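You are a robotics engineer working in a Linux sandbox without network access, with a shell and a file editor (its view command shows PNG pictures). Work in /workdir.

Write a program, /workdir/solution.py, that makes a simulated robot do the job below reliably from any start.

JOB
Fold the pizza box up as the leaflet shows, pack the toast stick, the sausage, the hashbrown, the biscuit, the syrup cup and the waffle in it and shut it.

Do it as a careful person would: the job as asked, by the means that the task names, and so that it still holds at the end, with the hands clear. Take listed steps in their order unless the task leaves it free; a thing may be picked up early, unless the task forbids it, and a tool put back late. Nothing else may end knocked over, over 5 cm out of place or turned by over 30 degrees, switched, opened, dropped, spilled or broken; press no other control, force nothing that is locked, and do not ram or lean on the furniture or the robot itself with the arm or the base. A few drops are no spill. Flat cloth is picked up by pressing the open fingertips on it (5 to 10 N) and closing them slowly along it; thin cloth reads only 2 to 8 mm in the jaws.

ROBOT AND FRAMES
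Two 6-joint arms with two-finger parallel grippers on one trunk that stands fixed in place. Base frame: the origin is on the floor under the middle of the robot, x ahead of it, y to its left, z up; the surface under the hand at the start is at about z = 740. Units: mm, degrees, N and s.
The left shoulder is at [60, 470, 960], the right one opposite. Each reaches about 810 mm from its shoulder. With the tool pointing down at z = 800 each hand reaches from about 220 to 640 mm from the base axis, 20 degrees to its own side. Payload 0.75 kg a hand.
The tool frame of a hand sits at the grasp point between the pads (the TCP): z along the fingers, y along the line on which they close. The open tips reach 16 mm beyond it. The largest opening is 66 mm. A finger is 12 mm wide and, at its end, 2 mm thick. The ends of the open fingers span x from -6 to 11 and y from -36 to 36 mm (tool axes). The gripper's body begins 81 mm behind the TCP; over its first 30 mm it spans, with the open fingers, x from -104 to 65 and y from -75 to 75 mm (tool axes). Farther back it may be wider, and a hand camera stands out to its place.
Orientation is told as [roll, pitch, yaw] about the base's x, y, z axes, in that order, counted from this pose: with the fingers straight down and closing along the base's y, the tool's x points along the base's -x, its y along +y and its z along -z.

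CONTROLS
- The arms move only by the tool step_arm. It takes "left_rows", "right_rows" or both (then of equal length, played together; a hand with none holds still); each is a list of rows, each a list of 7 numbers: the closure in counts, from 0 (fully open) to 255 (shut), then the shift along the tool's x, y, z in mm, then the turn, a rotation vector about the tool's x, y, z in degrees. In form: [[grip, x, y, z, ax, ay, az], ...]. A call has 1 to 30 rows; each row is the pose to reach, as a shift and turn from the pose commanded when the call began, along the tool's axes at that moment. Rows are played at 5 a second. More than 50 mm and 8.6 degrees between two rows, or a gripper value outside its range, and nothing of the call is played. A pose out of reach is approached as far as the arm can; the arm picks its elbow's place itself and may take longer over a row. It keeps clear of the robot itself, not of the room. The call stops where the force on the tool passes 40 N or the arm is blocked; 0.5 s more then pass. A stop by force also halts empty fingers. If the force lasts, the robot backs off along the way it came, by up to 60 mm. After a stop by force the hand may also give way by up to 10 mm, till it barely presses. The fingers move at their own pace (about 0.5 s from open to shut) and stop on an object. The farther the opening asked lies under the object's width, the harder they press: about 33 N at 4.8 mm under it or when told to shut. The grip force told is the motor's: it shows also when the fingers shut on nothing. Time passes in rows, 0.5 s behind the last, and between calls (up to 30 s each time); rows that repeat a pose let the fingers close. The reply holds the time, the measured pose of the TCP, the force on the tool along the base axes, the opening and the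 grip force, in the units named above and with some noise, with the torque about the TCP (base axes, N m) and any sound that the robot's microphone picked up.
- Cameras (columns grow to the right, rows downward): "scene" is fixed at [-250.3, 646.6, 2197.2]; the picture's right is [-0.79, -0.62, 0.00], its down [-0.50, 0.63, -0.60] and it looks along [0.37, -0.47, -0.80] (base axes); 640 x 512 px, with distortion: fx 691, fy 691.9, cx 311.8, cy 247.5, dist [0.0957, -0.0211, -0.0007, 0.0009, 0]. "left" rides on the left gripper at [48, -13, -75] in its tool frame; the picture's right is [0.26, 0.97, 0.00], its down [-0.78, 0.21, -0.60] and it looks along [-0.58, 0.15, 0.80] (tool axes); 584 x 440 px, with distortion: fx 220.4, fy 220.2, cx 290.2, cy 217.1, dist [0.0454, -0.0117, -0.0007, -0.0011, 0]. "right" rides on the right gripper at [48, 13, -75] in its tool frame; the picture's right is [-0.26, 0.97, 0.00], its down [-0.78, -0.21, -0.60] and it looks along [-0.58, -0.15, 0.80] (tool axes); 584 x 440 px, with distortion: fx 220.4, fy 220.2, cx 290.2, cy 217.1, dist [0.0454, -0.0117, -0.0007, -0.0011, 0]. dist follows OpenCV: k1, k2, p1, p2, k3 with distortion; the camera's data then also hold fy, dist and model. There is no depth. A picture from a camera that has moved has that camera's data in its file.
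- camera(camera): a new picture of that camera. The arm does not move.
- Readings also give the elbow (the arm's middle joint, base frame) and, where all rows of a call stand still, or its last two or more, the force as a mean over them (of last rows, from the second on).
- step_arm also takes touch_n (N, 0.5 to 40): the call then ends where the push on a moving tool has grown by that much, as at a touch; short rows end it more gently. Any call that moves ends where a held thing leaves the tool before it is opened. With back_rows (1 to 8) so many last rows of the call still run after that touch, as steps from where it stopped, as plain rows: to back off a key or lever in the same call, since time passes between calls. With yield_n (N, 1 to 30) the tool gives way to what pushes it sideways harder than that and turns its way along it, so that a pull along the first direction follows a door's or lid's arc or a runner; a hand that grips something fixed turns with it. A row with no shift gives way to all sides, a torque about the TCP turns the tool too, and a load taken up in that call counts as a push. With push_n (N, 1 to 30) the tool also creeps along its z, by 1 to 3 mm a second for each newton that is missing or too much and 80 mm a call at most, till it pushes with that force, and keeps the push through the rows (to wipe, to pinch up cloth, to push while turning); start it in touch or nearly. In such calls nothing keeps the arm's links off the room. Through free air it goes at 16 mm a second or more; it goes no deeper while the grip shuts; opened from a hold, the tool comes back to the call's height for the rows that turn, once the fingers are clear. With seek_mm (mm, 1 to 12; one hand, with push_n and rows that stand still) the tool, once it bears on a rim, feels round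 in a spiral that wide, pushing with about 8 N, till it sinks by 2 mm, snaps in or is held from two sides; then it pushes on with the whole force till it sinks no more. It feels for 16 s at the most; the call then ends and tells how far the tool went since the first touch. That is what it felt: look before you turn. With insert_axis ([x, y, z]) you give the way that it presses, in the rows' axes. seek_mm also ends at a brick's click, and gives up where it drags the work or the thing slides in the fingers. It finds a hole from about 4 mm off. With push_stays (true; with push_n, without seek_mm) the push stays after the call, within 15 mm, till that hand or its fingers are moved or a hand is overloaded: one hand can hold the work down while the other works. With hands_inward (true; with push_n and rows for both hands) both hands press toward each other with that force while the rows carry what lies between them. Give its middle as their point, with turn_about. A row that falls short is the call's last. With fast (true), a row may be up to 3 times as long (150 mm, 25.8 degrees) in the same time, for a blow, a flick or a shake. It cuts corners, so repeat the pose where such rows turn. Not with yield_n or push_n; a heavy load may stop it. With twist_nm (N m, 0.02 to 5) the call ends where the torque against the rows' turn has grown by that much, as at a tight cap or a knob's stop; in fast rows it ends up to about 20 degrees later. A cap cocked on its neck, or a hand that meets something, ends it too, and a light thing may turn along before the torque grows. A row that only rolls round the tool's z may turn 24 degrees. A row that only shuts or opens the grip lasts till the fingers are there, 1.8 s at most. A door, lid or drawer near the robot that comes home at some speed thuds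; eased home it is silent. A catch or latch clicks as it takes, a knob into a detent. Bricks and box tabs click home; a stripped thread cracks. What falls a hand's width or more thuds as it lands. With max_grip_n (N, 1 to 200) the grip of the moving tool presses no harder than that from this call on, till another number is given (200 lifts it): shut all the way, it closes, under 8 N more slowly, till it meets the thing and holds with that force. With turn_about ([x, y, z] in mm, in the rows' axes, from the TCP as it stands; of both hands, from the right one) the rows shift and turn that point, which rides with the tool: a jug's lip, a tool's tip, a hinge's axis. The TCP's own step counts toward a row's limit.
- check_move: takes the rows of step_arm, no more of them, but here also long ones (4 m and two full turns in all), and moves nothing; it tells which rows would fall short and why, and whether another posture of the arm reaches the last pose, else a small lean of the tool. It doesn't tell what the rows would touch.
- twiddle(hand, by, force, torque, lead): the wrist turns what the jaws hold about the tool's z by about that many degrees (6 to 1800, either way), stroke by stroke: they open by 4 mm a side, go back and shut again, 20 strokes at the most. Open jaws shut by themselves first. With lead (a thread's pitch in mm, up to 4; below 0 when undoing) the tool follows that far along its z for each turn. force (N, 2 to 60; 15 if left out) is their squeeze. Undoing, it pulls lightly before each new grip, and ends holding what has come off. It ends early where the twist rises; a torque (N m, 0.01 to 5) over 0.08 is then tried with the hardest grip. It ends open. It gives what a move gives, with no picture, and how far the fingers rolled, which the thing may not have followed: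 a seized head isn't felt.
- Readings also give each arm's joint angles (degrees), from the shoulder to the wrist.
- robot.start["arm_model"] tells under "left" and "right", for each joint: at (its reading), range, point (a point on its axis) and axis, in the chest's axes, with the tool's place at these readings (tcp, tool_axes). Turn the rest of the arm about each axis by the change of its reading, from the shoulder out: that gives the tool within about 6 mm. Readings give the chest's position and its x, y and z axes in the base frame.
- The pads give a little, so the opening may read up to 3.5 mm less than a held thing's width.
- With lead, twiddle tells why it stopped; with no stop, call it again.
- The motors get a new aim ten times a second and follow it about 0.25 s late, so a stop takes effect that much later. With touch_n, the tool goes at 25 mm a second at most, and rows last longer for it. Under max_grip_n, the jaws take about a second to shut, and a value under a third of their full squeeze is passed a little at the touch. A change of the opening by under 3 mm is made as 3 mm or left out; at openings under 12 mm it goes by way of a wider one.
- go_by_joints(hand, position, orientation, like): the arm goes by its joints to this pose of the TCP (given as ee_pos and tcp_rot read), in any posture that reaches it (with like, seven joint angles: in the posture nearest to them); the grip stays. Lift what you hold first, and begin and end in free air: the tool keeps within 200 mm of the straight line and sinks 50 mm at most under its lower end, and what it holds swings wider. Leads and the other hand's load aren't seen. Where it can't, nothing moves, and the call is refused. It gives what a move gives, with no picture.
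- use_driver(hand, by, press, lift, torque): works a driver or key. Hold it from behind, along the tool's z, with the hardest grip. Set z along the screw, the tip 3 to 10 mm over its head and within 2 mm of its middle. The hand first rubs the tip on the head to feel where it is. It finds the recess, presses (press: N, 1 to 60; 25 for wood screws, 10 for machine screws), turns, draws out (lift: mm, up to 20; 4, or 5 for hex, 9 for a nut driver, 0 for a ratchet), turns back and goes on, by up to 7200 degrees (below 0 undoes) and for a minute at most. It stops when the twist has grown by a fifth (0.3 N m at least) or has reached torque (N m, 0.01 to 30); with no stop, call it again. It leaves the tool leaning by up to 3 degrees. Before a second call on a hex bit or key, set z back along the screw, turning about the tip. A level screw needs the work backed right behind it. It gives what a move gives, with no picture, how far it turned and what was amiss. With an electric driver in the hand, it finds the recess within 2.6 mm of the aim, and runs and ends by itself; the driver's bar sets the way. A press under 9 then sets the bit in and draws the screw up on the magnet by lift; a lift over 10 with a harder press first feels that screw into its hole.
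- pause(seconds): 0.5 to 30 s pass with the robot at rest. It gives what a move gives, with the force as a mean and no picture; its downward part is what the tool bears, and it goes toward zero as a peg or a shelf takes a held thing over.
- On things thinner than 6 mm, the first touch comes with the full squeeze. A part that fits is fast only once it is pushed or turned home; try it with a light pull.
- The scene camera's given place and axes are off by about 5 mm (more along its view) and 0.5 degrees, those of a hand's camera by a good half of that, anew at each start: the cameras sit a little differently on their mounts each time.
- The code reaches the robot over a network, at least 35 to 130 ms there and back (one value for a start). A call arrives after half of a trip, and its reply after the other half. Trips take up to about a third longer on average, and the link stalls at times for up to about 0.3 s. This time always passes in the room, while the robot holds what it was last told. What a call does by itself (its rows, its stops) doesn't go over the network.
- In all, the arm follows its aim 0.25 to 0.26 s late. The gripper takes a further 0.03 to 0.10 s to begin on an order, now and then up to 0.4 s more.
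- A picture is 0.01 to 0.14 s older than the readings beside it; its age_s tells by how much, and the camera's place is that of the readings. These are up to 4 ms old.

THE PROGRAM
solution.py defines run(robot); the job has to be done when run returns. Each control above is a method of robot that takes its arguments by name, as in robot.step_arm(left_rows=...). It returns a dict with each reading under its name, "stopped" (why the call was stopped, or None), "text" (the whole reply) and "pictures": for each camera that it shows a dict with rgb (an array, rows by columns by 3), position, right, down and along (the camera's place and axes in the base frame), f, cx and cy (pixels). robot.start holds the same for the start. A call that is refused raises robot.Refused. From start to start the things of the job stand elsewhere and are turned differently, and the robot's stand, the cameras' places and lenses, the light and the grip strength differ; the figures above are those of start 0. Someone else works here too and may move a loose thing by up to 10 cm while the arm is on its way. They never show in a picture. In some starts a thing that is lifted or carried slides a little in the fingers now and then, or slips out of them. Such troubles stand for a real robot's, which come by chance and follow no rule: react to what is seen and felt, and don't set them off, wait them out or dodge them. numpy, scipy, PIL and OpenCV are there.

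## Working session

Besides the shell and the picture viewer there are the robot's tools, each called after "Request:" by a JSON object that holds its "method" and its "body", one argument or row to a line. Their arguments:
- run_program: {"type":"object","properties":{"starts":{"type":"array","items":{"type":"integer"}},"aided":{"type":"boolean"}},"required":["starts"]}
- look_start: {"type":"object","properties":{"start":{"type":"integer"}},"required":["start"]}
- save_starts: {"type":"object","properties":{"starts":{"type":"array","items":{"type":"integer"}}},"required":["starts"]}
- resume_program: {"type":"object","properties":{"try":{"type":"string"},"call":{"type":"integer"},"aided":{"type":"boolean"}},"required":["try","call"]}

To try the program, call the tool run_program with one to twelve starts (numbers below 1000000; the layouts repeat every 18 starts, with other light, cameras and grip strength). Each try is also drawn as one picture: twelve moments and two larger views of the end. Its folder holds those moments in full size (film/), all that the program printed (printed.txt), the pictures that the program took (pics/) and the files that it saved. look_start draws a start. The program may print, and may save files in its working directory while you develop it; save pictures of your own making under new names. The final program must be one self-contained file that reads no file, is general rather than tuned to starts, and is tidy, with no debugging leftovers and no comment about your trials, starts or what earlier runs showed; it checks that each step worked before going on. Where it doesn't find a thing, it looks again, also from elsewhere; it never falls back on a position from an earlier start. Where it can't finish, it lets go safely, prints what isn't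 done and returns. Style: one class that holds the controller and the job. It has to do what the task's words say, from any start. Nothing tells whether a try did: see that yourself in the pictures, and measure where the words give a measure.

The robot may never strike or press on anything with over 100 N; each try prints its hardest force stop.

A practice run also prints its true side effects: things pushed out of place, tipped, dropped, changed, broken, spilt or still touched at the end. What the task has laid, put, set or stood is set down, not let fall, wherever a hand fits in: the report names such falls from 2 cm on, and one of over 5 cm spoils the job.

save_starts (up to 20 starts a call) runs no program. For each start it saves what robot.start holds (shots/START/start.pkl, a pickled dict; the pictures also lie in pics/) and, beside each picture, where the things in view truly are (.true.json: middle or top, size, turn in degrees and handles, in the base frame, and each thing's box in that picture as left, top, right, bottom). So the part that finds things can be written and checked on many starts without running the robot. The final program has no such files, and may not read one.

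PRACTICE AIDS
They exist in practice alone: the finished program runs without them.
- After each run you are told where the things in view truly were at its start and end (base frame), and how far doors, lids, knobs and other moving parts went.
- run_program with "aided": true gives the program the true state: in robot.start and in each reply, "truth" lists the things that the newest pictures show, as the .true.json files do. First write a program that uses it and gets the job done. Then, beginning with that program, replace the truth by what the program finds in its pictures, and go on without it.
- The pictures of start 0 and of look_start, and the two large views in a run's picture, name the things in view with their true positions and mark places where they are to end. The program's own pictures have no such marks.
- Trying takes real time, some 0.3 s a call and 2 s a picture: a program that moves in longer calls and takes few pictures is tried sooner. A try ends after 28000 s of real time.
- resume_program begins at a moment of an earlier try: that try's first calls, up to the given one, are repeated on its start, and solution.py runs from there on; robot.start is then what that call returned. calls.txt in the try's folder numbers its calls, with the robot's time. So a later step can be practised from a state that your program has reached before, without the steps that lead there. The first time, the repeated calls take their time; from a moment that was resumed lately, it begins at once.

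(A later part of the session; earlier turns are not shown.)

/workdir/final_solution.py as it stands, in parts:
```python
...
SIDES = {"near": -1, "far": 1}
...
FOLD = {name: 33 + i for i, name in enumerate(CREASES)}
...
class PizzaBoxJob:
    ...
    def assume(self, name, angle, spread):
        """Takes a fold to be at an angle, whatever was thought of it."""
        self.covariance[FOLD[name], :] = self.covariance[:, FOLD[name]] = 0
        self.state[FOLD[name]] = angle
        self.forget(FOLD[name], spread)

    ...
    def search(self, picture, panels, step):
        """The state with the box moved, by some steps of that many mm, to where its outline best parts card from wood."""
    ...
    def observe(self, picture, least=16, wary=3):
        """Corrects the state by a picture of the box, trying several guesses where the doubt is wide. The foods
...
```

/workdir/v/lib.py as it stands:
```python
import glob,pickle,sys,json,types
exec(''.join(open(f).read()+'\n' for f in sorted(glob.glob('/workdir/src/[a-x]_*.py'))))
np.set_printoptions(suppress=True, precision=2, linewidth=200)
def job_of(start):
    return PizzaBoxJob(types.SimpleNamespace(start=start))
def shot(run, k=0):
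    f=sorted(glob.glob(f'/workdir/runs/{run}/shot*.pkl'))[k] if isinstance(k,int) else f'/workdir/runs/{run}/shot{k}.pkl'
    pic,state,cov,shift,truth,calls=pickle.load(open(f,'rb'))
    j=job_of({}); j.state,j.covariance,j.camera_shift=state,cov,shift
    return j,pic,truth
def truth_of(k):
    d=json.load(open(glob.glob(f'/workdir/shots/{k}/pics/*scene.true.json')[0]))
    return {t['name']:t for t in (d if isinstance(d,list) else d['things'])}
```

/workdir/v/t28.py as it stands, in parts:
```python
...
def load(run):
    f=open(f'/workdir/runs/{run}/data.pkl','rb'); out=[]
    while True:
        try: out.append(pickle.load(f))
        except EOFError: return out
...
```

```bash
cd /workdir; for r in runs/084_*; do echo "== $r"; grep -E 'RETRY' $r/log.txt | cut -c1-150; done; echo; grep -n -E 'MARK inner' runs/084_start327/log.txt; awk '/MARK inner/{f=1} f' runs/084_start327/log.txt | cut -c1-210 | head -90
```

```text
== runs/084_start325
[432 938s] RETRY close_front the front wall's tabs aren't in their slots
[531 1163s] RETRY close_front the front wall's tabs aren't in their slots
[621 1374s] RETRY close_front the front wall's tabs aren't in their slots
[629 1386s] RETRY close_front the arm stopped short: out of reach
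== runs/084_start326
[296 638s] RETRY fold_easiest the inner panel doesn't stand
[639 1342s] RETRY fold_back the arm stopped short: stopped in row 7 (left hand): the force on the tool passed its limit at 40 N (the readings are from
[653 1376s] RETRY fold_back the arm stopped short: stopped in row 7 (left hand): the force on the tool passed its limit at 40 N (the readings are from
== runs/084_start327
[426 906s] RETRY close_front the arm stopped short: stopped in row 3 (right hand): the force on the tool passed its limit at 41 N (the readings are fr
[479 1017s] RETRY close_front the arm stopped short: stopped in row 3 (right hand): the force on the tool passed its limit at 42 N (the readings are f
[486 1029s] RETRY close_front the arm stopped short: out of reach
[535 1123s] RETRY close_front the arm stopped short: stopped in row 3 (right hand): the force on the tool passed its limit at 44 N (the readings are f
[590 1237s] RETRY close_front the arm stopped short: stopped in row 3 (right hand): the force on the tool passed its limit at 43 N (the readings are f
[635 1330s] RETRY close_front the arm stopped short: stopped in row 3 (right hand): the force on the tool passed its limit at 42 N (the readings are f
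[686 1438s] RETRY close_front the arm stopped short: stopped in row 7 (right hand): the force on the tool passed its limit at 41 N (the readings are f
== runs/084_start328
== runs/084_start332
== runs/084_start333
[147 288s] RETRY fold_easiest the arm stopped short: stopped in row 11 (right hand): the force on the tool passed its limit at 40 N (the readings are 
[195 436s] RETRY fold_easiest the arm stopped short: stopped in row 12 (right hand): the force on the tool passed its limit at 40 N (the readings are 
[431 948s] RETRY close_front the front wall's tabs aren't in their slots
[470 1046s] RETRY close_front the left hand can't reach [ 323. -138.  806.]
[912 2076s] RETRY pack_next the syrup cup doesn't come down
== runs/084_start335
[307 658s] RETRY fold_easiest the arm stopped short: stopped in row 2 (right hand): the force on the tool passed its limit at 40 N (the readings are f
[449 982s] RETRY close_front the front wall's tabs aren't in their slots
== runs/084_start336
[499 1045s] RETRY fold_easiest the near wing panel doesn't stand
[555 1142s] RETRY fold_easiest the near wing panel doesn't stand
== runs/084_start337
[300 662s] RETRY fold_easiest the arm stopped short: stopped in row 3 (right hand): the force on the tool passed its limit at 40 N (the readings are f
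[440 995s] RETRY close_front the front wall's tabs aren't in their slots
[1113 2625s] RETRY shut the box isn't where it was
== runs/084_start339
[163 324s] RETRY fold_easiest the arm stopped short: stopped in row 13 (right hand): the force on the tool passed its limit at 40 N (the readings are 
== runs/084_start340
[38 74s] RETRY fold_easiest the arm stopped short: stopped in row 6 (right hand): the force on the tool passed its limit at 40 N (the readings are fro
[561 1185s] RETRY fold_easiest the arm stopped short: stopped in row 6 (right hand): the force on the tool passed its limit at 40 N (the readings are 
== runs/084_start341

144:[355 739s] MARK inner call 355
[355 739s] MARK inner call 355
[355 739s] place [0. 0. 0.] 0 0 now 0 room -18
[361 754s] look right 75/0 d [0.2 9.  0. ] far=86~2/70 FFE=84~2/80 FBE=86~2/80 NFE=87~2/76
[361 754s] place [-96. 240.  -6.] 82 56 now 1931 room 101
[367 773s] look right 137/0 d [-2.1  5.5  0.6] far=86~2/70 FFE=84~2/80 FBE=86~2/80 NFE=87~2/76
[367 773s] place [0. 0. 0.] 57 57 now 57 room 100
[379 802s] look left 40/1 d [-1.8  5.3  0.6] far=86~2/70 FFE=84~2/80 NFE=87~2/76
[379 802s] look left 2/31 d [-1.8  5.4  0.6] far=85~2/70 FFE=84~2/80 NFE=87~2/76
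[379 802s] look left 11/15 d [-1.7  5.2  0.5] far=85~2/70 FFE=84~2/80 NFE=87~2/76
[379 802s] look left 19/13 d [-2.   5.4  0.6] far=86~2/70 FFE=84~2/80 NFE=87~2/76
[379 802s] look left 9/64 d [-2.   5.3  0.6] far=85~2/70 FFE=84~2/80 NFE=87~2/76
[379 802s] look left 45/0 d [-2.2  5.6  0.7] far=86~2/70 FFE=84~2/80 NFE=87~2/76
[379 802s] look left 9/13 d [-2.2  5.6  0.7] far=86~2/70 FFE=84~2/80 NFE=87~2/76
[379 802s] look left 155/0 d [-1.6  3.6  0.5] far=86~2/70 FFE=84~2/80 NFE=87~2/76
[379 802s] look left 43/0 d [-1.5  3.7  0.5] far=86~2/70 FFE=85~1/80 NFE=87~2/76
[379 802s] look left 4/38 d [-1.5  3.7  0.5] far=86~2/70 FFE=85~2/80 NFE=87~2/76
[379 802s] look left 66/15 d [-1.6  4.7  0.5] far=86~2/70 FFE=84~2/80 NFE=87~2/76
[379 802s] look left 52/7 d [-1.7  4.5  0.6] far=86~2/70 FFE=84~2/80 NFE=87~2/76
[379 802s] look left 43/3 d [-1.2  4.   0.4] far=86~2/70 FFE=84~2/80 NFE=87~2/76
[379 802s] look left 40/0 d [-1.2  4.1  0.4] far=86~1/70 FFE=84~2/80 NFE=87~2/76
[379 802s] look left 23/2 d [-1.2  4.   0.4] far=87~2/70 FFE=84~2/80 NFE=87~2/76
[379 802s] MARK ready call 379
[379 802s] front 1 0 10.51068472661501
[381 820s] look left 17/41 d [-1.2  4.   0.4] far=87~2/70 FFE=84~2/80 NFE=87~2/76
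[391 842s] inner held tip [  1.7 175.1  29.3] err [1.7 1.3 0.5] w 3.6 gf 6.5 F [-0.2  1.6 -0.2] box (317, -261, 741, -3, 0) inner=61 FFE=80 NFE=76 NBE=86 FBE=78
[392 846s] lifted tip [  3.7 144.8  68.8] err [ 3.7  6.  -4.9] w 12.2 gf 5.7 F [ 0.7  2.2 -1.2] box (317, -261, 741, -3, 0) top=2 front=34 inner=58 FFE=80 NFE=79 NBE=84 FBE=78
[394 857s] lift free tip [  0.8 161.5  52.7] err [ 0.8  0.  -0.4] w 30.5 gf 0.1 F [ 1.5 -1.3 -1.2] box (317, -261, 741, -3, 0) top=1 front=17 inner=60 FFE=80 NFE=80 NBE=84 FBE=78
[401 868s] under [159.7   0.3] tip [ -0.7 132.   18.1] err [-0.7  1.7 -1.1] w 65.8 gf 0.1 F [0.4 1.  6.8] box (317, -261, 741, -3, 0) top=1 front=17 inner=60 FFE=80 NFE=80 NBE=84 FBE=78
[402 870s] go [149.  15.  33.  66.] [151.1  10.6] tip [ -0.  123.2  27.4] err [-0.   2.2 -4.8] w 66.0 gf 0.1 F [ 0.7 -0.9 -2.1] box (317, -261, 741, -3, 0) top=1 front=20 inner=60 FFE=80 NFE=80 NBE=84 FBE=78
[403 872s] go [142.  27.  38.  66.] [144.6  20.2] tip [ -0.7 118.5  39.4] err [-0.7  2.3 -6.9] w 66.0 gf 0.0 F [-1.  -0.2 -2.8] box (317, -261, 741, -3, 0) top=1 front=30 inner=60 FFE=80 NFE=80 NBE=84 FBE=78
[404 873s] go [134.  35.  42.  66.] [134.4  32.7] tip [ -1.5 109.9  53.8] err [-1.5  0.1 -2.7] w 66.0 gf 0.0 F [ 0.5  0.  -3.7] box (317, -261, 741, -3, 0) top=1 front=45 inner=60 FFE=80 NFE=82 NBE=84 FBE=78
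[405 875s] go [124.  40.  46.  66.] [125.8  37.4] tip [ -0.1 103.   60.3] err [-0.1  1.7 -3.2] w 66.0 gf 0.1 F [ 0.8 -1.2 -4.7] box (317, -261, 742, -3, 0) top=1 front=56 inner=60 FFE=80 NFE=84 NBE=84 FBE=78
[406 877s] go [115.  43.  50.  66.] [114.5  46.2] tip [ 0.7 93.4 70.7] err [ 0.7 -0.5  3. ] w 66.0 gf 0.1 F [-0.8  1.4 -2.2] box (317, -261, 741, -3, 0) top=1 front=72 inner=60 FFE=82 NFE=87 NBE=83 FBE=78
[407 878s] go [107.  44.  53.  66.] [106.8  50.6] tip [ 2.8 87.1 76.2] err [ 2.8 -0.6  6.6] w 66.0 gf 0.0 F [-2.2  4.9 -1. ] box (317, -261, 741, -3, 0) top=1 front=80 inner=60 FFE=86 NFE=88 NBE=83 FBE=78
[408 879s] go [103.  43.  54.  66.] [102.3  48.1] tip [ 5.2 83.3 74.2] err [ 5.2 -0.3  4.9] w 66.0 gf 0.1 F [-0.5  3.5 -1.5] box (317, -262, 741, -3, 0) top=1 front=85 inner=60 FFE=89 NFE=89 NBE=83 FBE=78
[409 881s] go [101.  43.  54.  66.] [102.   42.5] tip [-0.  82.4 68.1] err [-0.   0.8 -1.1] w 66.0 gf 0.1 F [-0.   4.8 -0.5] box (317, -262, 741, -3, 0) top=1 front=86 inner=60 FFE=90 NFE=89 NBE=83 FBE=78
[410 882s] go [98. 43. 54. 66.] [98.  44.2] tip [ 0.1 78.5 69.9] err [ 0.1 -0.1  0.7] w 66.0 gf 0.6 F [-1.6  8.5 -0.4] box (317, -262, 741, -3, 0) front=91 inner=60 FFE=98 NFE=93 NBE=83 FBE=78
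[411 883s] go [99. 41. 52. 66.] [99.2 40.8] tip [ 1.7 78.8 65.8] err [ 1.7 -0.3 -0.3] w 66.0 gf 0.1 F [ 2.1 -0.5 -1.8] box (317, -262, 741, -3, 0) front=90 inner=60 FFE=97 NFE=90 NBE=83 FBE=78
[412 885s] go [99. 41. 52. 54.] [101.   37.4] tip [ 1.1 84.3 57.6] err [ 1.1  1.5 -3.7] w 54.0 gf 1.0 F [ 1.  -0.6 -0.2] box (317, -262, 741, -3, 0) top=1 front=87 inner=65 FFE=93 NFE=89 NBE=83 FBE=78
[413 887s] go [99. 41. 52. 45.] [99.  39.6] tip [ 0.8 85.2 56.4] err [ 0.8 -0.4 -1.4] w 45.1 gf 1.2 F [ 1.7 -0.4  0.8] box (317, -262, 741, -3, 0) front=90 inner=65 FFE=98 NFE=90 NBE=83 FBE=78
[414 888s] go [99. 41. 52. 37.] [98.3 42.2] tip [ 1.3 87.  56. ] err [ 1.3 -1.1  1.4] w 37.2 gf 1.9 F [1.  1.2 1.1] box (317, -262, 741, -3, 0) front=90 inner=67 FFE=99 NFE=90 NBE=83 FBE=78
[415 890s] go [99. 41. 52. 30.] [97.5 44.5] tip [ 1.8 87.8 56.2] err [ 1.8 -2.4  4.3] w 31.9 gf 3.2 F [2.2 2.4 2.9] box (317, -262, 741, -3, 0) front=91 inner=69 FFE=101 NFE=96 NBE=83 FBE=78
[416 891s] go [99. 41. 52. 24.] [96.8 46.3] tip [ 2.  88.8 56. ] err [ 2.  -3.3  6.4] w 26.6 gf 6.2 F [-0.2  2.4 10.6] box (317, -262, 741, -3, 0) front=91 inner=71 FFE=102 NFE=104 NBE=83 FBE=78
[417 892s] go [99. 41. 52. 20.] [98. 48.] tip [ 1.9 90.8 56.5] err [ 1.9 -2.5  8.6] w 23.8 gf 8.4 F [-0.3  2.2 15.4] box (317, -262, 741, -3, 0) front=90 inner=74 FFE=101 NFE=90 NBE=83 FBE=78
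[418 894s] MARK clamped call 418
[423 903s] push (58, 58) 0 tip [ 5.5 51.  67.6] err [ 5.5 -0.6  9.6] w 46.3 gf 1.8 F [ -3.8 -12.6  21.3] box (320, -259, 741, -3, 0) top=1 front=92 inner=83 FFE=107 NFE=105 far=75 near=84 NBE=82
[423 903s] press 10 [99.3 45.9] tip [ 5.6 92.3 54. ] err [5.6 0.5 6.1] w 22.8 gf 6.1 F [-0.5  4.5 11.8] box (320, -259, 741, -3, 0) top=1 front=92 inner=83 FFE=107 NFE=105 far=75 near=84 NBE=82
[424 904s] NOTE ['stopped in row 3 (right hand): the force on the tool passed its limit at 41 N (the readings are from after the stop); the commanded pose is now the measured one']
[426 906s] RETRY close_front the arm stopped short: stopped in row 3 (right hand): the force on the tool passed its limit at 41 N (the readings are from after the stop); the commanded pose is now the measured o
[433 924s] look right 144/0 d [-0.5  4.5  0.3] front=49~3/nan top=14~7/nan inner=59~6/67 far=87~2/70 FBE=86~2/78 near=88~2/84
[433 924s] place [-12. 120.   6.] 36 16 now 69 room 35
[439 942s] look right 131/0 d [-1.3  5.4 -0.3] top=13~7/nan inner=58~6/67 far=87~2/70 FBE=86~2/78 near=88~2/84
[439 942s] place [0. 0. 0.] 15 15 now 15 room 33
[440 949s] MARK ready call 440
[440 949s] front -1 -4 2.041383028335654
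[443 958s] look left 3/0 d [-1.3  5.3 -0.3] top=13~6/2 inner=58~6/67 far=87~2/70 near=88~2/84
[454 978s] go [142.  27.  54.  66.] [141.5  27.2] tip [  0.7 122.1  53. ] err [ 0.7 -0.7  0.3] w 66.0 gf 0.1 F [-0.7 -0.4  1.2] box (312, -147, 741, 3, 0) top=2 front=50 inner=70 FFE=82 NFE=86 NBE=82 FBE=78
[455 979s] go [134.  35.  54.  66.] [134.8  32.7] tip [  0.6 115.3  58.4] err [ 0.6  0.5 -2.7] w 66.0 gf 0.1 F [ 0.7  0.2 -0.5] box (312, -147, 741, 3, 0) top=2 front=50 inner=67 FFE=82 NFE=86 NBE=82 FBE=78
[456 981s] go [124.  40.  54.  66.] [125.4  38.3] tip [ -0.8 105.9  64. ] err [-0.8  1.3 -2.2] w 66.0 gf 0.1 F [-0.5  0.7 -1.7] box (312, -147, 741, 3, 0) top=2 front=61 inner=67 FFE=82 NFE=86 NBE=82 FBE=78
[457 983s] go [115.  43.  54.  66.] [117.   43.8] tip [-0.6 97.5 69.5] err [-0.6  1.8  0.4] w 66.0 gf 0.0 F [ 0.3  0.8 -2.7] box (312, -147, 741, 3, 0) top=2 front=72 inner=67 FFE=82 NFE=87 NBE=82 FBE=78
[458 984s] go [107.  44.  54.  66.] [108.2  46. ] tip [ 2.3 88.8 71.8] err [2.3 0.7 2. ] w 66.0 gf 0.0 F [-0.3  2.1 -0.6] box (312, -147, 741, 3, 0) top=1 front=82 inner=66 FFE=87 NFE=88 NBE=82 FBE=78
[459 986s] go [103.  43.  54.  66.] [103.3  44.3] tip [ 2.3 83.9 70.1] err [2.3 0.4 0.8] w 66.0 gf 0.0 F [ 1.6  2.8 -0.8] box (312, -147, 741, 3, 0) top=1 front=88 inner=64 FFE=95 NFE=89 NBE=82 FBE=78
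[460 987s] go [101.  43.  54.  66.] [101.   44.3] tip [ 1.8 81.6 70.1] err [1.8 0.  0.9] w 66.0 gf 0.1 F [ 1.   3.9 -1.1] box (312, -147, 741, 3, 0) front=91 inner=63 FFE=99 NFE=92 NBE=82 FBE=78
[461 988s] go [98. 43. 54. 66.] [99.  44.1] tip [ 2.2 79.6 69.9] err [2.2 1.  0.6] w 66.0 gf 0.1 F [-0.1  7.4 -0.6] box (312, -147, 741, 3, 0) front=93 inner=62 FFE=102 NFE=122 NBE=82 FBE=78
[462 990s] go [100.  41.  52.  66.] [100.1  42.1] tip [ 2.4 79.8 67.1] err [2.4 0.1 1.1] w 66.0 gf 0.0 F [ 1.7  2.1 -0.7] box (312, -147, 741, 3, 0) front=92 inner=62 FFE=100 NFE=102 NBE=82 FBE=78
[463 991s] go [100.  41.  52.  54.] [102.   37.8] tip [ 1.2 85.2 57.9] err [ 1.2  1.9 -3.4] w 53.8 gf 0.5 F [0.6 3.2 0.1] box (312, -147, 741, 3, 0) front=89 inner=62 FFE=96 NFE=90 NBE=82 FBE=78
[464 993s] go [100.  41.  52.  45.] [100.7  39.8] tip [ 1.6 86.7 56.5] err [ 1.6  0.6 -1.2] w 45.1 gf 0.6 F [ 0.3  2.7 -0.5] box (312, -147, 741, 3, 0) front=91 inner=61 FFE=98 NFE=95 NBE=82 FBE=78
[465 994s] go [100.  41.  52.  37.] [100.1  40.1] tip [ 1.8 88.6 53.9] err [ 1.8  0.  -0.7] w 37.4 gf 1.1 F [-0.5  4.3  0.4] box (312, -147, 741, 3, 0) front=91 inner=61 FFE=99 NFE=100 NBE=82 FBE=78
[466 996s] go [100.  41.  52.  30.] [99.3 41.8] tip [ 2.7 89.9 53. ] err [ 2.7 -0.9  1.1] w 30.7 gf 2.1 F [-0.1  2.8  3.3] box (312, -147, 741, 3, 0) front=92 inner=64 FFE=101 NFE=110 NBE=82 FBE=78
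[467 997s] go [100.  41.  52.  24.] [99.4 42.8] tip [ 2.4 91.5 52. ] err [ 2.4 -1.1  2.5] w 25.7 gf 4.5 F [0.2 5.4 5.7] box (312, -147, 741, 3, 0) top=1 front=92 inner=67 FFE=103 NFE=109 NBE=82 FBE=78
[468 998s] go [100.  41.  52.  20.] [98.3 43.9] tip [ 2.4 91.7 51.8] err [ 2.4 -2.2  3.8] w 22.1 gf 6.6 F [-0.3  5.5 11. ] box (312, -147, 741, 3, 0) top=1 front=93 inner=69 FFE=104 NFE=121 NBE=82 FBE=78
[469 1000s] MARK clamped call 469
[473 1009s] push (58, 58) 0 tip [ 4.3 60.1 68.6] err [ 4.3  7.4 10.6] w 43.4 gf 0.1 F [1.5 2.5 8.8] box (312, -147, 741, 3, 0) top=3 front=95 inner=76 FFE=111 NFE=134 far=74 near=81 FBE=78
[473 1009s] press 10 [97.6 43. ] tip [ 1.9 91.2 50.4] err [ 1.9 -1.   2.5] w 21.1 gf 3.3 F [ 0.5 -0.7  6.7] box (312, -147, 741, 3, 0) top=3 front=95 inner=76 FFE=111 NFE=134 far=74 near=81 FBE=78
[474 1011s] push (60, 40) 1 tip [ 9.3 69.9 65.4] err [ 9.3 15.3 25.4] w 43.2 gf 0.0 F [ 0.4  1.7 21.4] box (312, -147, 741, 3, 0) top=6 front=95 inner=77 FFE=113 NFE=134 far=76 near=80 FBE=78
[474 1011s] press 10 [97.2 42.2] tip [ 1.7 90.8 49.5] err [ 1.7 -1.4  1.6] w 20.9 gf 3.4 F [0.7 2.2 7.6] box (312, -147, 741, 3, 0) top=6 front=95 inner=77 FFE=113 NFE=134 far=76 near=80 FBE=78
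[475 1013s] push (68, 30) 3 tip [10.6 82.2 64.6] err [10.6 20.  34.6] w 43.2 gf 0.0 F [ 0.1  0.1 26.1] box (312, -147, 741, 3, 0) top=7 front=95 inner=79 FFE=114 NFE=128 far=77 near=80 FBE=78
[475 1013s] press 10 [97.6 41.7] tip [ 1.6 91.1 49.1] err [ 1.6 -1.1  1.1] w 21.1 gf 3.3 F [0.5 2.8 7.6] box (312, -147, 741, 3, 0) top=7 front=95 inner=79 FFE=114 NFE=128 far=77 near=80 FBE=78
[476 1014s] push (77, 23) 5 tip [10.  94.4 63.6] err [10.  22.9 40.6] w 43.2 gf 0.1 F [-0.5 -3.5 34.5] box (312, -148, 741, 3, 0) top=8 front=94 inner=80 FFE=114 NFE=125 far=78 near=80 FBE=78
[476 1014s] press 10 [97.2 41.4] tip [ 1.6 90.8 48.8] err [ 1.6 -1.4  0.9] w 21.1 gf 3.7 F [-0.4  7.7  8.7] box (312, -148, 741, 3, 0) top=8 front=94 inner=80 FFE=114 NFE=125 far=78 near=80 FBE=78
[477 1015s] NOTE ['stopped in row 3 (right hand): the force on the tool passed its limit at 42 N (the readings are from after the stop); the commanded pose is now the measured one']
[479 1017s] RETRY close_front the arm stopped short: stopped in row 3 (right hand): the force on the tool passed its limit at 42 N (the readings are from after the stop); the commanded pose is now the measured 
[486 1029s] RETRY close_front the arm stopped short: out of reach
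[493 1046s] look right 124/0 d [-2.4  5.8 -0.4] front=42~4/nan top=19~7/nan inner=73~5/67 far=87~2/70 FBE=86~2/78 near=88~2/80
[493 1046s] place [0. 0. 0.] 40 20 now 40 room 39
[494 1053s] MARK ready call 494
[494 1053s] front -1 -4 2.0681146892930413
[497 1062s] look left 1/0 d [-2.3  5.8 -0.4] front=42~4/55 top=19~7/2 inner=73~5/67 far=87~2/70 near=88~2/80
[509 1084s] go [142.  27.  54.  66.] [140.9  28.3] tip [  0.8 121.4  54. ] err [ 0.8 -1.4  1.3] w 66.0 gf 0.0 F [-0.4  0.  -0.8] box (313, -159, 741, 2, 0) top=2 front=55 inner=76 FFE=82 NFE=86 NBE=82 FBE=78
[510 1085s] go [134.  35.  54.  66.] [134.8  32.8] tip [ -0.5 115.3  58.5] err [-0.5  0.6 -2.5] w 66.0 gf 0.0 F [ 0.7 -0.3 -0.8] box (313, -159, 741, 2, 0) top=2 front=55 inner=67 FFE=82 NFE=86 NBE=82 FBE=78
```

```bash
cd /workdir; grep -nE 'MARK|crease far|far=|place' runs/084_start327/log.txt | grep -vE 'pinch|table' | awk -F: '$1<150' | sed -E 's/tip \[[^]]*\] err \[[^]]*\] w [^ ]* gf [^ ]* F \[[^]]*\]//' | cut -c1-170 | head -70; python3 - <<'E'
import glob,pickle,numpy as np,re
for r in sorted(glob.glob('/workdir/runs/08[234]_*')):
    log=open(r+'/log.txt').read()
    m=re.search(r'\[(\d+) \d+s\] MARK ready',log)
    if not m: continue
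    c=int(m.group(1))
    fs=[f for f in sorted(glob.glob(r+'/shot*.pkl')) if int(f[-8:-4])<=c+3]
    pic,state,cov,shift,truth,calls=pickle.load(open(fs[-1],'rb'))
    g=lambda n: truth[n]['now'] if n in truth else np.nan
    print(r[-12:],'far %.0f near %.0f FFE %.0f NFE %.0f'%(g('pizza box left side'),g('pizza box right side'),g('pizza box left front ear'),g('pizza box right front ear')),'retries',log.count('RETRY close_front'), 'tabs',log.count("tabs aren't in"))
E
```

```text
2:[7 8s] MARK stage1 call 7
8:[18 35s] MARK stage2 call 18
9:[18 35s] place [0. 0. 0.] 41 41 now 41 room 36
11:[20 42s] crease far 65 -1 0 46.0 0
14:[29 58s] rolled 46 57.0 inset 10.6  box (347, -253, 742, 13, 0) far=8
15:[33 65s] look right 104/0 d [-3.4  5.2  0.7] far=8~2/8
17:[35 68s] crease far 65 -1 0 46.0 8
20:[47 88s] rolled 46 58.2 inset 8.1  box (339, -259, 741, 14, 0) far=49
21:[51 94s] look right 102/0 d [-3.1  5.2  0.6] far=20~2/20
23:[53 97s] crease far 65 -1 0 46.0 20
25:[61 111s] rolled 46 52.6 inset 9.4  box (331, -264, 741, 15, 0) far=67
27:[66 119s] look right 94/0 d [-2.8  5.1  0.2] far=34~1/34
29:[68 122s] crease far 65 -1 -10 46.0 34
31:[77 137s] rolled 46 43.0 inset 18.4  box (329, -265, 741, 15, 0) far=109
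32:[78 139s] leant  box (329, -266, 741, 15, 0) FFE=-4 far=137 FBE=-4
33:[82 145s] look right 122/0 d [-2.   3.4  0.4] far=72~1/70
35:[84 149s] crease far 65 -1 -10 46.0 71
36:[87 156s] swept 156 inset 43.8 43.2  box (315, -276, 741, 18, 0) FFE=-1 far=123 FBE=-1
37:[92 179s] look right 58/14 d [13.9  8.8  0.1] far=92~5/70
38:[94 182s] look right 46/14 d [13.3  8.4  0.2] far=91~5/70
39:[96 187s] look right 114/4 d [-2.3  5.4  0.1] far=91~2/70
40:[97 192s] crease far 65 -1 0 46.0 91
41:[97 192s] MARK far call 97
42:[97 192s] place [ 84.  48. -48.] 31 8 now 477 room 26
43:[103 206s] look right 106/4 d [-1.7  6.2 -0.2] far=91~2/70
44:[103 206s] place [0. 0. 0.] 9 9 now 9 room 28
45:[105 213s] look right 84/0 d [-1.9  5.  -0.2] far=91~2/70
49:[114 229s] rolled 46 55.8 inset 1.9  box (398, -232, 742, -28, 0) far=70 near=11
50:[118 235s] look right 89/0 d [-2.8  3.9  0.1] far=91~2/70 near=10~2/11
51:[120 239s] look right 81/0 d [-2.9  3.9  0. ] far=91~2/70
54:[131 256s] rolled 46 55.9 inset 4.5  box (401, -236, 741, -29, 0) far=70 near=57
55:[135 262s] look right 83/0 d [-2.8  3.7  0.5] far=91~2/70 near=28~2/28
56:[137 266s] look right 75/0 d [-2.7  3.4  0.5] far=91~2/70
59:[144 278s] rolled 46 47.2 inset 8.9  box (406, -242, 741, -29, 0) far=69 near=75
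61:[149 286s] look right 83/0 d [-3.3  4.6  0.6] far=91~2/69 near=39~1/38
62:[151 289s] look right 86/0 d [-3.2  4.5  0.5] far=91~2/69
68:[161 305s] leant  box (407, -243, 741, -29, 0) NFE=-1 far=69 near=132 NBE=-1
69:[165 311s] look right 93/0 d [-1.9  5.3  0.5] far=91~2/69 near=71~1/72
70:[167 315s] look right 75/0 d [-2.1  4.8  0.5] far=91~2/69
72:[170 323s] swept 156 inset 41.8 39.6  box (408, -244, 741, -30, 0) NFE=-10 far=69 near=142 NBE=-10
73:[175 345s] look right 86/0 d [-2.5  5.2  0.4] far=91~2/69 near=87~1/88 NFE=0~0/-13
74:[177 349s] look right 64/11 d [-2.5  4.9  0.4] far=91~2/69 NFE=0~0/-13 NBE=0~0/-13
76:[177 349s] MARK near call 177
77:[177 349s] MARK stage3 call 177
78:[179 354s] look right 105/4 d [-1.9  5.8  0.4] far=91~2/69 NBE=0~0/-13
79:[179 354s] place [0. 0. 0.] 0 0 now 0 room 21
80:[187 373s] ear over  box (410, -242, 741, -30, 0) NFE=144 far=69 near=82 NBE=-13
81:[189 391s] ear free  box (405, -238, 741, -29, 0) NFE=86 far=69 near=82 NBE=-13
82:[192 395s] look right 105/4 d [-2.6  5.3  0.3] far=91~2/69 near=77~4/82 NFE=85~11/86 NBE=0~0/-13
83:[192 395s] MARK near_front_ear call 192
84:[192 395s] place [0. 0. 0.] 0 0 now 0 room 25
85:[200 415s] ear over  box (410, -238, 741, -27, 0) FFE=138 NFE=86 far=70 near=82
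86:[202 433s] ear free  box (415, -245, 741, -28, 0) FFE=82 NFE=86 far=66 near=82
88:[205 437s] MARK far_front_ear call 205
89:[205 437s] place [0. 0. 0.] 0 0 now 0 room 18
90:[212 456s] ear over  box (415, -247, 741, -29, 0) FFE=81 far=67 near=82 NBE=-13 FBE=137
91:[214 474s] ear free  box (421, -244, 741, -29, 0) FFE=81 far=65 near=82 NBE=-13 FBE=82
92:[217 479s] look right 142/0 d [-2.3  6.2  0.4] far=77~3/65 FFE=85~2/81 FBE=69~5/82 near=77~4/82 NBE=0~0/-13
93:[217 479s] MARK far_back_ear call 217
94:[217 479s] place [12.  0. 18.] 18 0 now 35 room 20
95:[223 496s] look right 136/0 d [-2.2  6.4  0.1] far=77~3/65 FFE=86~2/81 FBE=85~4/82 NBE=0~0/-13
96:[223 496s] place [0. 0. 0.] 0 0 now 0 room 22
97:[231 514s] ear over  box (427, -246, 741, -9, 0) NFE=85 far=65 near=82 NBE=147 FBE=81
98:[233 532s] ear free  box (426, -243, 741, -10, 0) NFE=85 far=65 near=82 NBE=87 FBE=81
99:[236 537s] look right 137/0 d [-2.4  7.6  0.6] far=77~3/65 FFE=85~2/81 FBE=86~1/81 near=77~4/82 NBE=85~11/87
100:[236 537s] MARK near_back_ear call 236
101:[236 537s] MARK stage4 call 236
102:[236 537s] place [ -12. -228.   12.] 48 23 now 122 room 18
103:[242 556s] look right 100/0 d [-0.6  8.4  0. ] far=77~3/65 FFE=85~2/81 FBE=86~1/81
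104:[242 556s] place [0. 0. 0.] 22 22 now 22 room 19
082_start279 far 86 near 88 FFE 84 NFE 80 retries 0 tabs 0
082_start281 far 86 near 87 FFE 84 NFE 75 retries 0 tabs 0
082_start288 far 89 near 89 FFE 84 NFE 81 retries 0 tabs 0
082_start289 far 85 near 88 FFE 86 NFE 81 retries 1 tabs 1
082_start290 far 87 near 90 FFE 82 NFE 77 retries 0 tabs 0
082_start291 far 86 near 88 FFE 84 NFE 74 retries 3 tabs 1
082_start296 far 86 near 88 FFE 85 NFE 85 retries 2 tabs 0
082_start300 far 85 near 88 FFE 84 NFE 78 retries 0 tabs 0
082_start301 far 91 near 88 FFE 85 NFE 75 retries 0 tabs 0
082_start303 far 86 near 90 FFE 84 NFE 74 retries 0 tabs 0
082_start304 far 86 near 85 FFE 82 NFE 75 retries 0 tabs 0
082_start305 far 88 near 88 FFE 84 NFE 74 retries 1 tabs 1
083_start296 far 70 near 90 FFE 82 NFE 84 retries 7 tabs 0
083_start303 far 86 near 89 FFE 84 NFE 73 retries 0 tabs 0
083_start305 far 88 near 89 FFE 84 NFE 80 retries 0 tabs 0
083_start306 far 87 near 89 FFE 82 NFE 84 retries 0 tabs 0
083_start310 far 84 near 88 FFE 84 NFE 83 retries 0 tabs 0
083_start311 far 87 near 88 FFE 84 NFE 80 retries 0 tabs 0
083_start312 far 86 near 88 FFE 84 NFE 81 retries 0 tabs 0
083_start313 far 86 near 85 FFE 84 NFE 84 retries 0 tabs 0
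083_start314 far 86 near 87 FFE 83 NFE 80 retries 1 tabs 1
083_start315 far 86 near 88 FFE 82 NFE 78 retries 0 tabs 0
083_start316 far 88 near 88 FFE 83 NFE 73 retries 0 tabs 0
083_start320 far 84 near 87 FFE 84 NFE 73 retries 0 tabs 0
084_start325 far 86 near 88 FFE 85 NFE 80 retries 4 tabs 3
084_start326 far 86 near 88 FFE 84 NFE 73 retries 0 tabs 0
084_start327 far 70 near 88 FFE 80 NFE 76 retries 7 tabs 0
084_start328 far 85 near 86 FFE 84 NFE 77 retries 0 tabs 0
084_start332 far 84 near 89 FFE 82 NFE 72 retries 0 tabs 0
084_start333 far 87 near 89 FFE 83 NFE 77 retries 2 tabs 1
084_start335 far 87 near 88 FFE 83 NFE 79 retries 1 tabs 1
084_start336 far 86 near 85 FFE 83 NFE 75 retries 0 tabs 0
084_start337 far 87 near 89 FFE 84 NFE 84 retries 1 tabs 1
084_start339 far 86 near 89 FFE 84 NFE 82 retries 0 tabs 0
084_start340 far 86 near 87 FFE 83 NFE 73 retries 0 tabs 0
084_start341 far 86 near 88 FFE 83 NFE 75 retries 0 tabs 0
```

```bash
cd /workdir; cat > v/t57.py <<'E'
exec(open('/workdir/v/lib.py').read())
import re
runs=sorted(glob.glob('/workdir/runs/08[34]_*'))[int(sys.argv[1])::2]
for r in runs:
    log=open(r+'/log.txt').read()
    c=int(re.search(r'\[(\d+) \d+s\] MARK stage3',log).group(1))
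    f=[f for f in sorted(glob.glob(r+'/shot*.pkl')) if int(f[-8:-4])>c][0]
    j,pic,truth=shot(r.split('/')[-1],f[-8:-4])
    fits=[]; j.seen=lambda p,f: fits.append((f.right,f.wrong))
    g=lambda n: truth[n]['now'] if n in truth else np.nan
    before=[j.state[FOLD[s]] for s in ('far','near')]
    for s in SIDES: j.assume(s,j.state[FOLD[s]],11)
    try: j.observe(pic,55)
    except Failed: print('failed')
    print(r[-12:],pic['name'],fits,*['%s %.0f -> %.0f~%.0f / %.0f'%(s,b,j.state[FOLD[s]],np.sqrt(j.covariance[FOLD[s],FOLD[s]]),g(n)) for s,n,b in zip(('far','near'),('pizza box left side','pizza box right side'),before)],flush=True)
E
export OMP_NUM_THREADS=1 OPENBLAS_NUM_THREADS=1; (python3 v/t57.py 0 > /tmp/a.txt 2>&1 & python3 v/t57.py 1 > /tmp/b.txt 2>&1; wait); cat /tmp/a.txt /tmp/b.txt | sort;  grep -nE 'crease far|swept|look|MARK far call' runs/083_start296/log.txt | awk -F: '$1<43' | sed -E 's/tip \[[^]]*\] err \[[^]]*\] w [^ ]* gf [^ ]* F \[[^]]*\]//' | cut -c1-150 | tail -8
```

```text
083_start296 right [(np.int64(130), np.int64(0))] far 86 -> 71~1 / 69 near 89 -> 89~11 / 89
083_start303 right [(np.int64(121), np.int64(0))] far 85 -> 83~1 / 86 near 88 -> 88~11 / 88
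083_start305 right [(np.int64(84), np.int64(15))] far 87 -> 87~11 / 88 near 88 -> 88~11 / 88
083_start306 right [(np.int64(103), np.int64(0))] far 86 -> 83~1 / 86 near 89 -> 89~11 / 89
083_start310 right [(np.int64(130), np.int64(0))] far 84 -> 84~1 / 83 near 87 -> 87~11 / 88
083_start311 right [(np.int64(98), np.int64(9))] far 86 -> 87~1 / 86 near 87 -> 87~11 / 87
083_start312 right [(np.int64(109), np.int64(0))] far 85 -> 85~1 / 85 near 88 -> 88~11 / 88
083_start313 right [(np.int64(104), np.int64(0))] far 86 -> 86~1 / 85 near 84 -> 84~11 / 85
083_start314 right [(np.int64(110), np.int64(0))] far 85 -> 85~1 / 85 near 87 -> 87~11 / 87
083_start315 right [(np.int64(144), np.int64(0))] far 86 -> 86~1 / 86 near 87 -> 87~11 / 88
083_start316 right [(np.int64(127), np.int64(8))] far 87 -> 87~1 / 87 near 86 -> 86~11 / 87
083_start320 right [(np.int64(122), np.int64(0))] far 84 -> 85~1 / 84 near 84 -> 84~11 / 86
084_start325 right [(np.int64(127), np.int64(0))] far 85 -> 86~1 / 85 near 87 -> 87~11 / 87
084_start326 right [(np.int64(150), np.int64(0))] far 85 -> 86~1 / 85 near 87 -> 87~11 / 88
084_start327 right [(np.int64(158), np.int64(0))] far 91 -> 70~1 / 69 near 87 -> 87~11 / 88
084_start328 right [(np.int64(92), np.int64(1))] far 84 -> 85~1 / 85 near 85 -> 85~11 / 85
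084_start332 right [(np.int64(134), np.int64(0))] far 84 -> 84~1 / 83 near 89 -> 90~11 / 88
084_start333 right [(np.int64(156), np.int64(0))] far 86 -> 87~1 / 86 near 87 -> 90~11 / 88
084_start335 right [(np.int64(100), np.int64(1))] far 85 -> 86~1 / 86 near 87 -> 87~11 / 88
084_start336 right [(np.int64(147), np.int64(0))] far 86 -> 86~1 / 85 near 84 -> 91~10 / 85
084_start337 right [(np.int64(75), np.int64(0))] far 86 -> 85~1 / 86 near 87 -> 87~11 / 88
084_start339 right [(np.int64(147), np.int64(0))] far 86 -> 86~1 / 86 near 88 -> 88~11 / 88
084_start340 right [(np.int64(103), np.int64(0))] far 85 -> 86~1 / 85 near 86 -> 86~11 / 86
084_start341 right [(np.int64(78), np.int64(0))] far 86 -> 86~1 / 86 near 86 -> 86~11 / 87
35:[77 137s] crease far 65 -1 -10 46.0 71
36:[82 147s] swept 156 inset 42.8 41.9  box (309, -353, 741, 20, 0) far=124 FFE=-1 FBE=-1
37:[87 169s] look right 59/12 d [11.6  4.   0.3] far=89~5/70
38:[89 172s] look right 46/11 d [11.2  4.   0.3] far=89~5/70
39:[91 177s] look right 80/19 d [10.9  2.8  0.3] far=88~4/70
40:[94 184s] look scene 201/0 d [ 3.6  1.1 -0.9] 
41:[95 190s] crease far 65 -1 18 46.0 80
42:[95 190s] MARK far call 95
```

```bash
cd /workdir; S='s/tip \[[^]]*\] err \[[^]]*\] w [^ ]* gf [^ ]* //'; awk '/MARK clamped/{f=1} f&&/RETRY/{print; exit} f' runs/084_start325/log.txt | grep -E 'press|RETRY' | sed -E "$S" | cut -c1-150 | awk 'NR<8 || NR%3==0'; echo; grep -B3 -A8 'RETRY fold_back' runs/084_start326/log.txt | sed -E "$S" | cut -c1-170 | head -24; echo; grep -B8 -A22 'RETRY shut' runs/084_start337/log.txt | sed -E "$S" | cut -c1-140 | grep -vE 'push \[' ; tail -4 runs/084_start337/log.txt | cut -c1-200
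```

```text
[392 829s] press 10 [101.4  40.1] F [1.3 0.7 8.7] box (339, -100, 741, -1, 0) NFE=90 near=87 front=90 top=10 inner=114 FBE=78 far=86 FFE=90
[393 831s] press 10 [101.4  40.2] F [0.4 2.  6.6] box (339, -100, 741, -1, 0) NFE=90 near=87 front=90 top=9 inner=114 NBE=83 far=86 FFE=90
[394 833s] press 10 [101.4  39.6] F [2.2 0.7 4.7] box (339, -100, 742, -1, 0) NFE=90 near=87 front=90 top=9 inner=130 NBE=83 far=86 FFE=90
[395 835s] press 10 [101.5  39.7] F [1.  6.3 8. ] box (339, -99, 742, -1, 0) NFE=90 near=87 front=90 top=23 inner=128 NBE=83 far=87 FFE=90
[396 836s] press 10 [101.6  39.7] F [1.4 7.7 7.3] box (339, -99, 742, -1, 0) NFE=90 near=88 front=90 top=37 inner=126 FBE=78 far=87 FFE=90
[397 838s] press 10 [101.6  39.6] F [1.4 6.6 7.2] box (339, -99, 742, -1, 0) NFE=90 near=88 front=90 top=49 inner=124 FBE=78 far=87 FFE=90
[398 840s] press 12 [101.8  39.2] F [3.5 3.9 6. ] box (339, -99, 741, -1, 0) NFE=90 near=88 front=90 top=54 inner=122 FBE=78 far=88 FFE=90
[400 843s] press 18 [102.5  37.8] F [ 1.9  5.7 13.6] box (339, -98, 741, -1, 0) NFE=90 near=88 front=90 top=60 inner=120 FBE=78 far=88 FFE=90
[403 847s] press 27 [102.5  38. ] F [-0.4  9.5 25.3] box (339, -98, 743, 0, 1) NFE=90 near=88 front=90 top=61 inner=118 FBE=78 far=88 FFE=90
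[407 868s] press 8 [102.7  38.4] F [0.5 8.3 7.9] box (339, -99, 744, 0, 1) NFE=90 near=88 front=90 top=64 inner=116 FBE=78 far=88 FFE=90
[410 872s] press 18 [102.5  38.4] F [ 1. 11. 14.] box (339, -99, 744, 0, 1) NFE=90 near=88 front=90 top=63 inner=117 FBE=78 far=88 FFE=90
[413 877s] press 27 [102.2  38.3] F [-0.1 11.4 24. ] box (339, -99, 744, 0, 1) NFE=90 near=88 front=90 top=63 inner=117 FBE=78 far=88 FFE=90
[416 882s] press 36 [102.9  38.1] F [ 2.5  8.4 31.4] box (339, -99, 745, 0, 2) NFE=90 near=88 front=90 top=65 inner=114 FBE=78 far=88 FFE=90
[420 902s] press 15 [102.6  38.1] F [ 0.3 13.2 12.5] box (339, -99, 744, 0, 1) NFE=90 near=88 front=90 top=66 inner=113 FBE=78 far=88 FFE=90
[423 907s] press 24 [102.3  38.1] F [ 1.6 11.1 19.4] box (338, -99, 743, 0, 1) NFE=90 near=88 front=90 top=66 inner=114 FBE=78 far=88 FFE=90
[426 912s] press 33 [102.1  38.1] F [ 0.7 12.9 29.3] box (338, -99, 743, 0, 1) NFE=90 near=88 front=90 top=66 inner=114 FBE=78 far=88 FFE=90
[432 938s] RETRY close_front the front wall's tabs aren't in their slots

[631 1322s] place [0. 0. 0.] 20 20 now 20 room 17
[632 1327s] pin tray (-1, (20, 22, 5.0), 30, 20)
[637 1340s] NOTE ['stopped in row 7 (left hand): the force on the tool passed its limit at 40 N (the readings are from after the stop); the commanded pose is now the meas
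[639 1342s] RETRY fold_back the arm stopped short: stopped in row 7 (left hand): the force on the tool passed its limit at 40 N (the readings are from after the stop); th
[647 1359s] look right 143/0 d [-2.3  0.6 -0.1] top=83~0/80 NBE=85~4/78
[647 1359s] place [0. 0. 0.] 35 25 now 35 room 10
[648 1363s] pin tray (-1, (20, 22, 5.0), 30, 20)
[651 1374s] NOTE ['stopped in row 7 (left hand): the force on the tool passed its limit at 40 N (the readings are from after the stop); the commanded pose is now the meas
[653 1376s] RETRY fold_back the arm stopped short: stopped in row 7 (left hand): the force on the tool passed its limit at 40 N (the readings are from after the stop); th
[661 1393s] look right 137/0 d [-3.   1.3  0.2] top=83~0/80 NBE=85~4/78
[661 1393s] place [ 12. -48.   0.] 47 29 now 58 room 43
[667 1409s] look right 140/0 d [-2.3  0.8  0. ] top=83~0/80 NBE=85~4/78
[667 1409s] place [0. 0. 0.] 30 30 now 30 room 44
[668 1414s] pin tray (-1, (-20, 22, 5.0), 30, 10)
[678 1439s] behind ear F [-0.1 -0.3 -0.5] box (356, -165, 741, 26, 0) NFE=90 near=89 front=90 top=80 inner=99 NBE=78 FFE=90
[679 1441s] tucked F [-0.2 -0.4 -1. ] box (356, -165, 741, 26, 0) NFE=90 near=89 front=90 top=80 inner=99 NBE=159 FFE=90
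[682 1461s] ear free F [0.8 0.5 0.2] box (356, -165, 741, 26, 0) NFE=90 near=89 front=90 top=80 inner=99 NBE=95 far=89 FFE=90

[1104 2586s] left off F [ 0.7 -1.1  3.1] box (368, -149, 741, 18, 0) NBE=94 front=90 top=79 inner=100 back=91 flap=96 lid=79 FBE=96
[1105 2591s] slid F [-0.2 -0.5  0.2] box (357, -118, 741, 18, 0) front=90 top=79 inner=100 back=89 flap=94 FW=98 lid=83 NW=92
[1107 2594s] pressed F [1.5 0.4 3.1] box (357, -118, 741, 18, 0) front=90 top=79 inner=100 back=90 flap=90 FW=98 lid=90 FBE=97
[1109 2612s] eased F [1.8 0.6 0.1] box (356, -118, 741, 18, 0) front=90 top=79 inner=100 back=89 flap=87 FW=98 lid=93 FBE=96
[1110 2615s] released F [1.4 0.2 0. ] box (356, -118, 741, 18, 0) NBE=94 front=90 top=79 inner=100 back=89 flap=87 lid=93 FBE=96
[1113 2625s] look right 45/9 d [ -2.3 -23.    2.5] back=90~7/89 lid=87~6/93 NW=99~2/92
[1113 2625s] RETRY shut the box isn't where it was
[1117 2635s] look scene 167/0 d [-1.8 -2.2 -0.5] back=86~1/nan lid=97~1/nan
[1117 2635s] shut (array([0., 1., 0.]), 0) [0. 1. 0.] -15 -48 183.22417524221356 0.2132039309162709 0.5536652533796296
[1119 2644s] look left 55/0 d [-0.8  1.9 -0.3] top=83~0/79 inner=97~0/100 lid=97~2/93 flap=72~2/87 NW=99~2/92
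[1123 2656s] behind F [-0.2  0.1  0.2] box (356, -118, 741, 18, 0) near=90 front=90 top=79 inner=100 back=89 flap=87 lid=93 NW=92 far=90
[1141 2684s] tucked F [ 0.2 -1.1 -0.4] box (356, -118, 741, 18, 0) near=90 front=90 top=79 inner=100 back=88 flap=87 lid=93 NW=92 far=90
[1145 2692s] left off F [-2.1  0.3 -0.8] box (356, -118, 741, 18, 0) near=90 front=90 top=79 inner=100 back=88 flap=87 lid=93 NW=92 far=90
[1146 2697s] slid F [-2.3 -0.9 -1.1] box (356, -118, 741, 18, 0) near=90 front=90 top=79 inner=100 back=88 flap=87 lid=93 NW=92 far=90
[1150 2703s] pressed F [1.1 1.6 4.3] box (356, -118, 741, 18, 0) near=90 front=90 top=79 inner=100 back=88 flap=86 lid=94 NW=92 far=90
[1152 2720s] eased F [ 1.6  1.3 -0.3] box (356, -118, 741, 18, 0) near=90 front=90 top=78 inner=100 back=88 flap=86 lid=94 NW=92 far=90
[1153 2723s] released tip [ -2.6 -15.3 162.1] err [-2.6  4.7  2.1] w 0.8 gf 0.1 F [3.4 1.2 0.3] box (356, -118, 741, 18, 0) near=90 front=90 top=78 inner=100 back=88 flap=86 lid=94 NW=92 far=90
[1156 2732s] look right 51/0 d [-8.3  2.5  0.9] top=83~0/78 inner=97~0/100 back=90~2/88 lid=89~2/94 flap=72~2/86 NW=99~2/92
[1157 2740s] MARK stage9 call 1157
[1157 2740s] MARK end call 1157
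```

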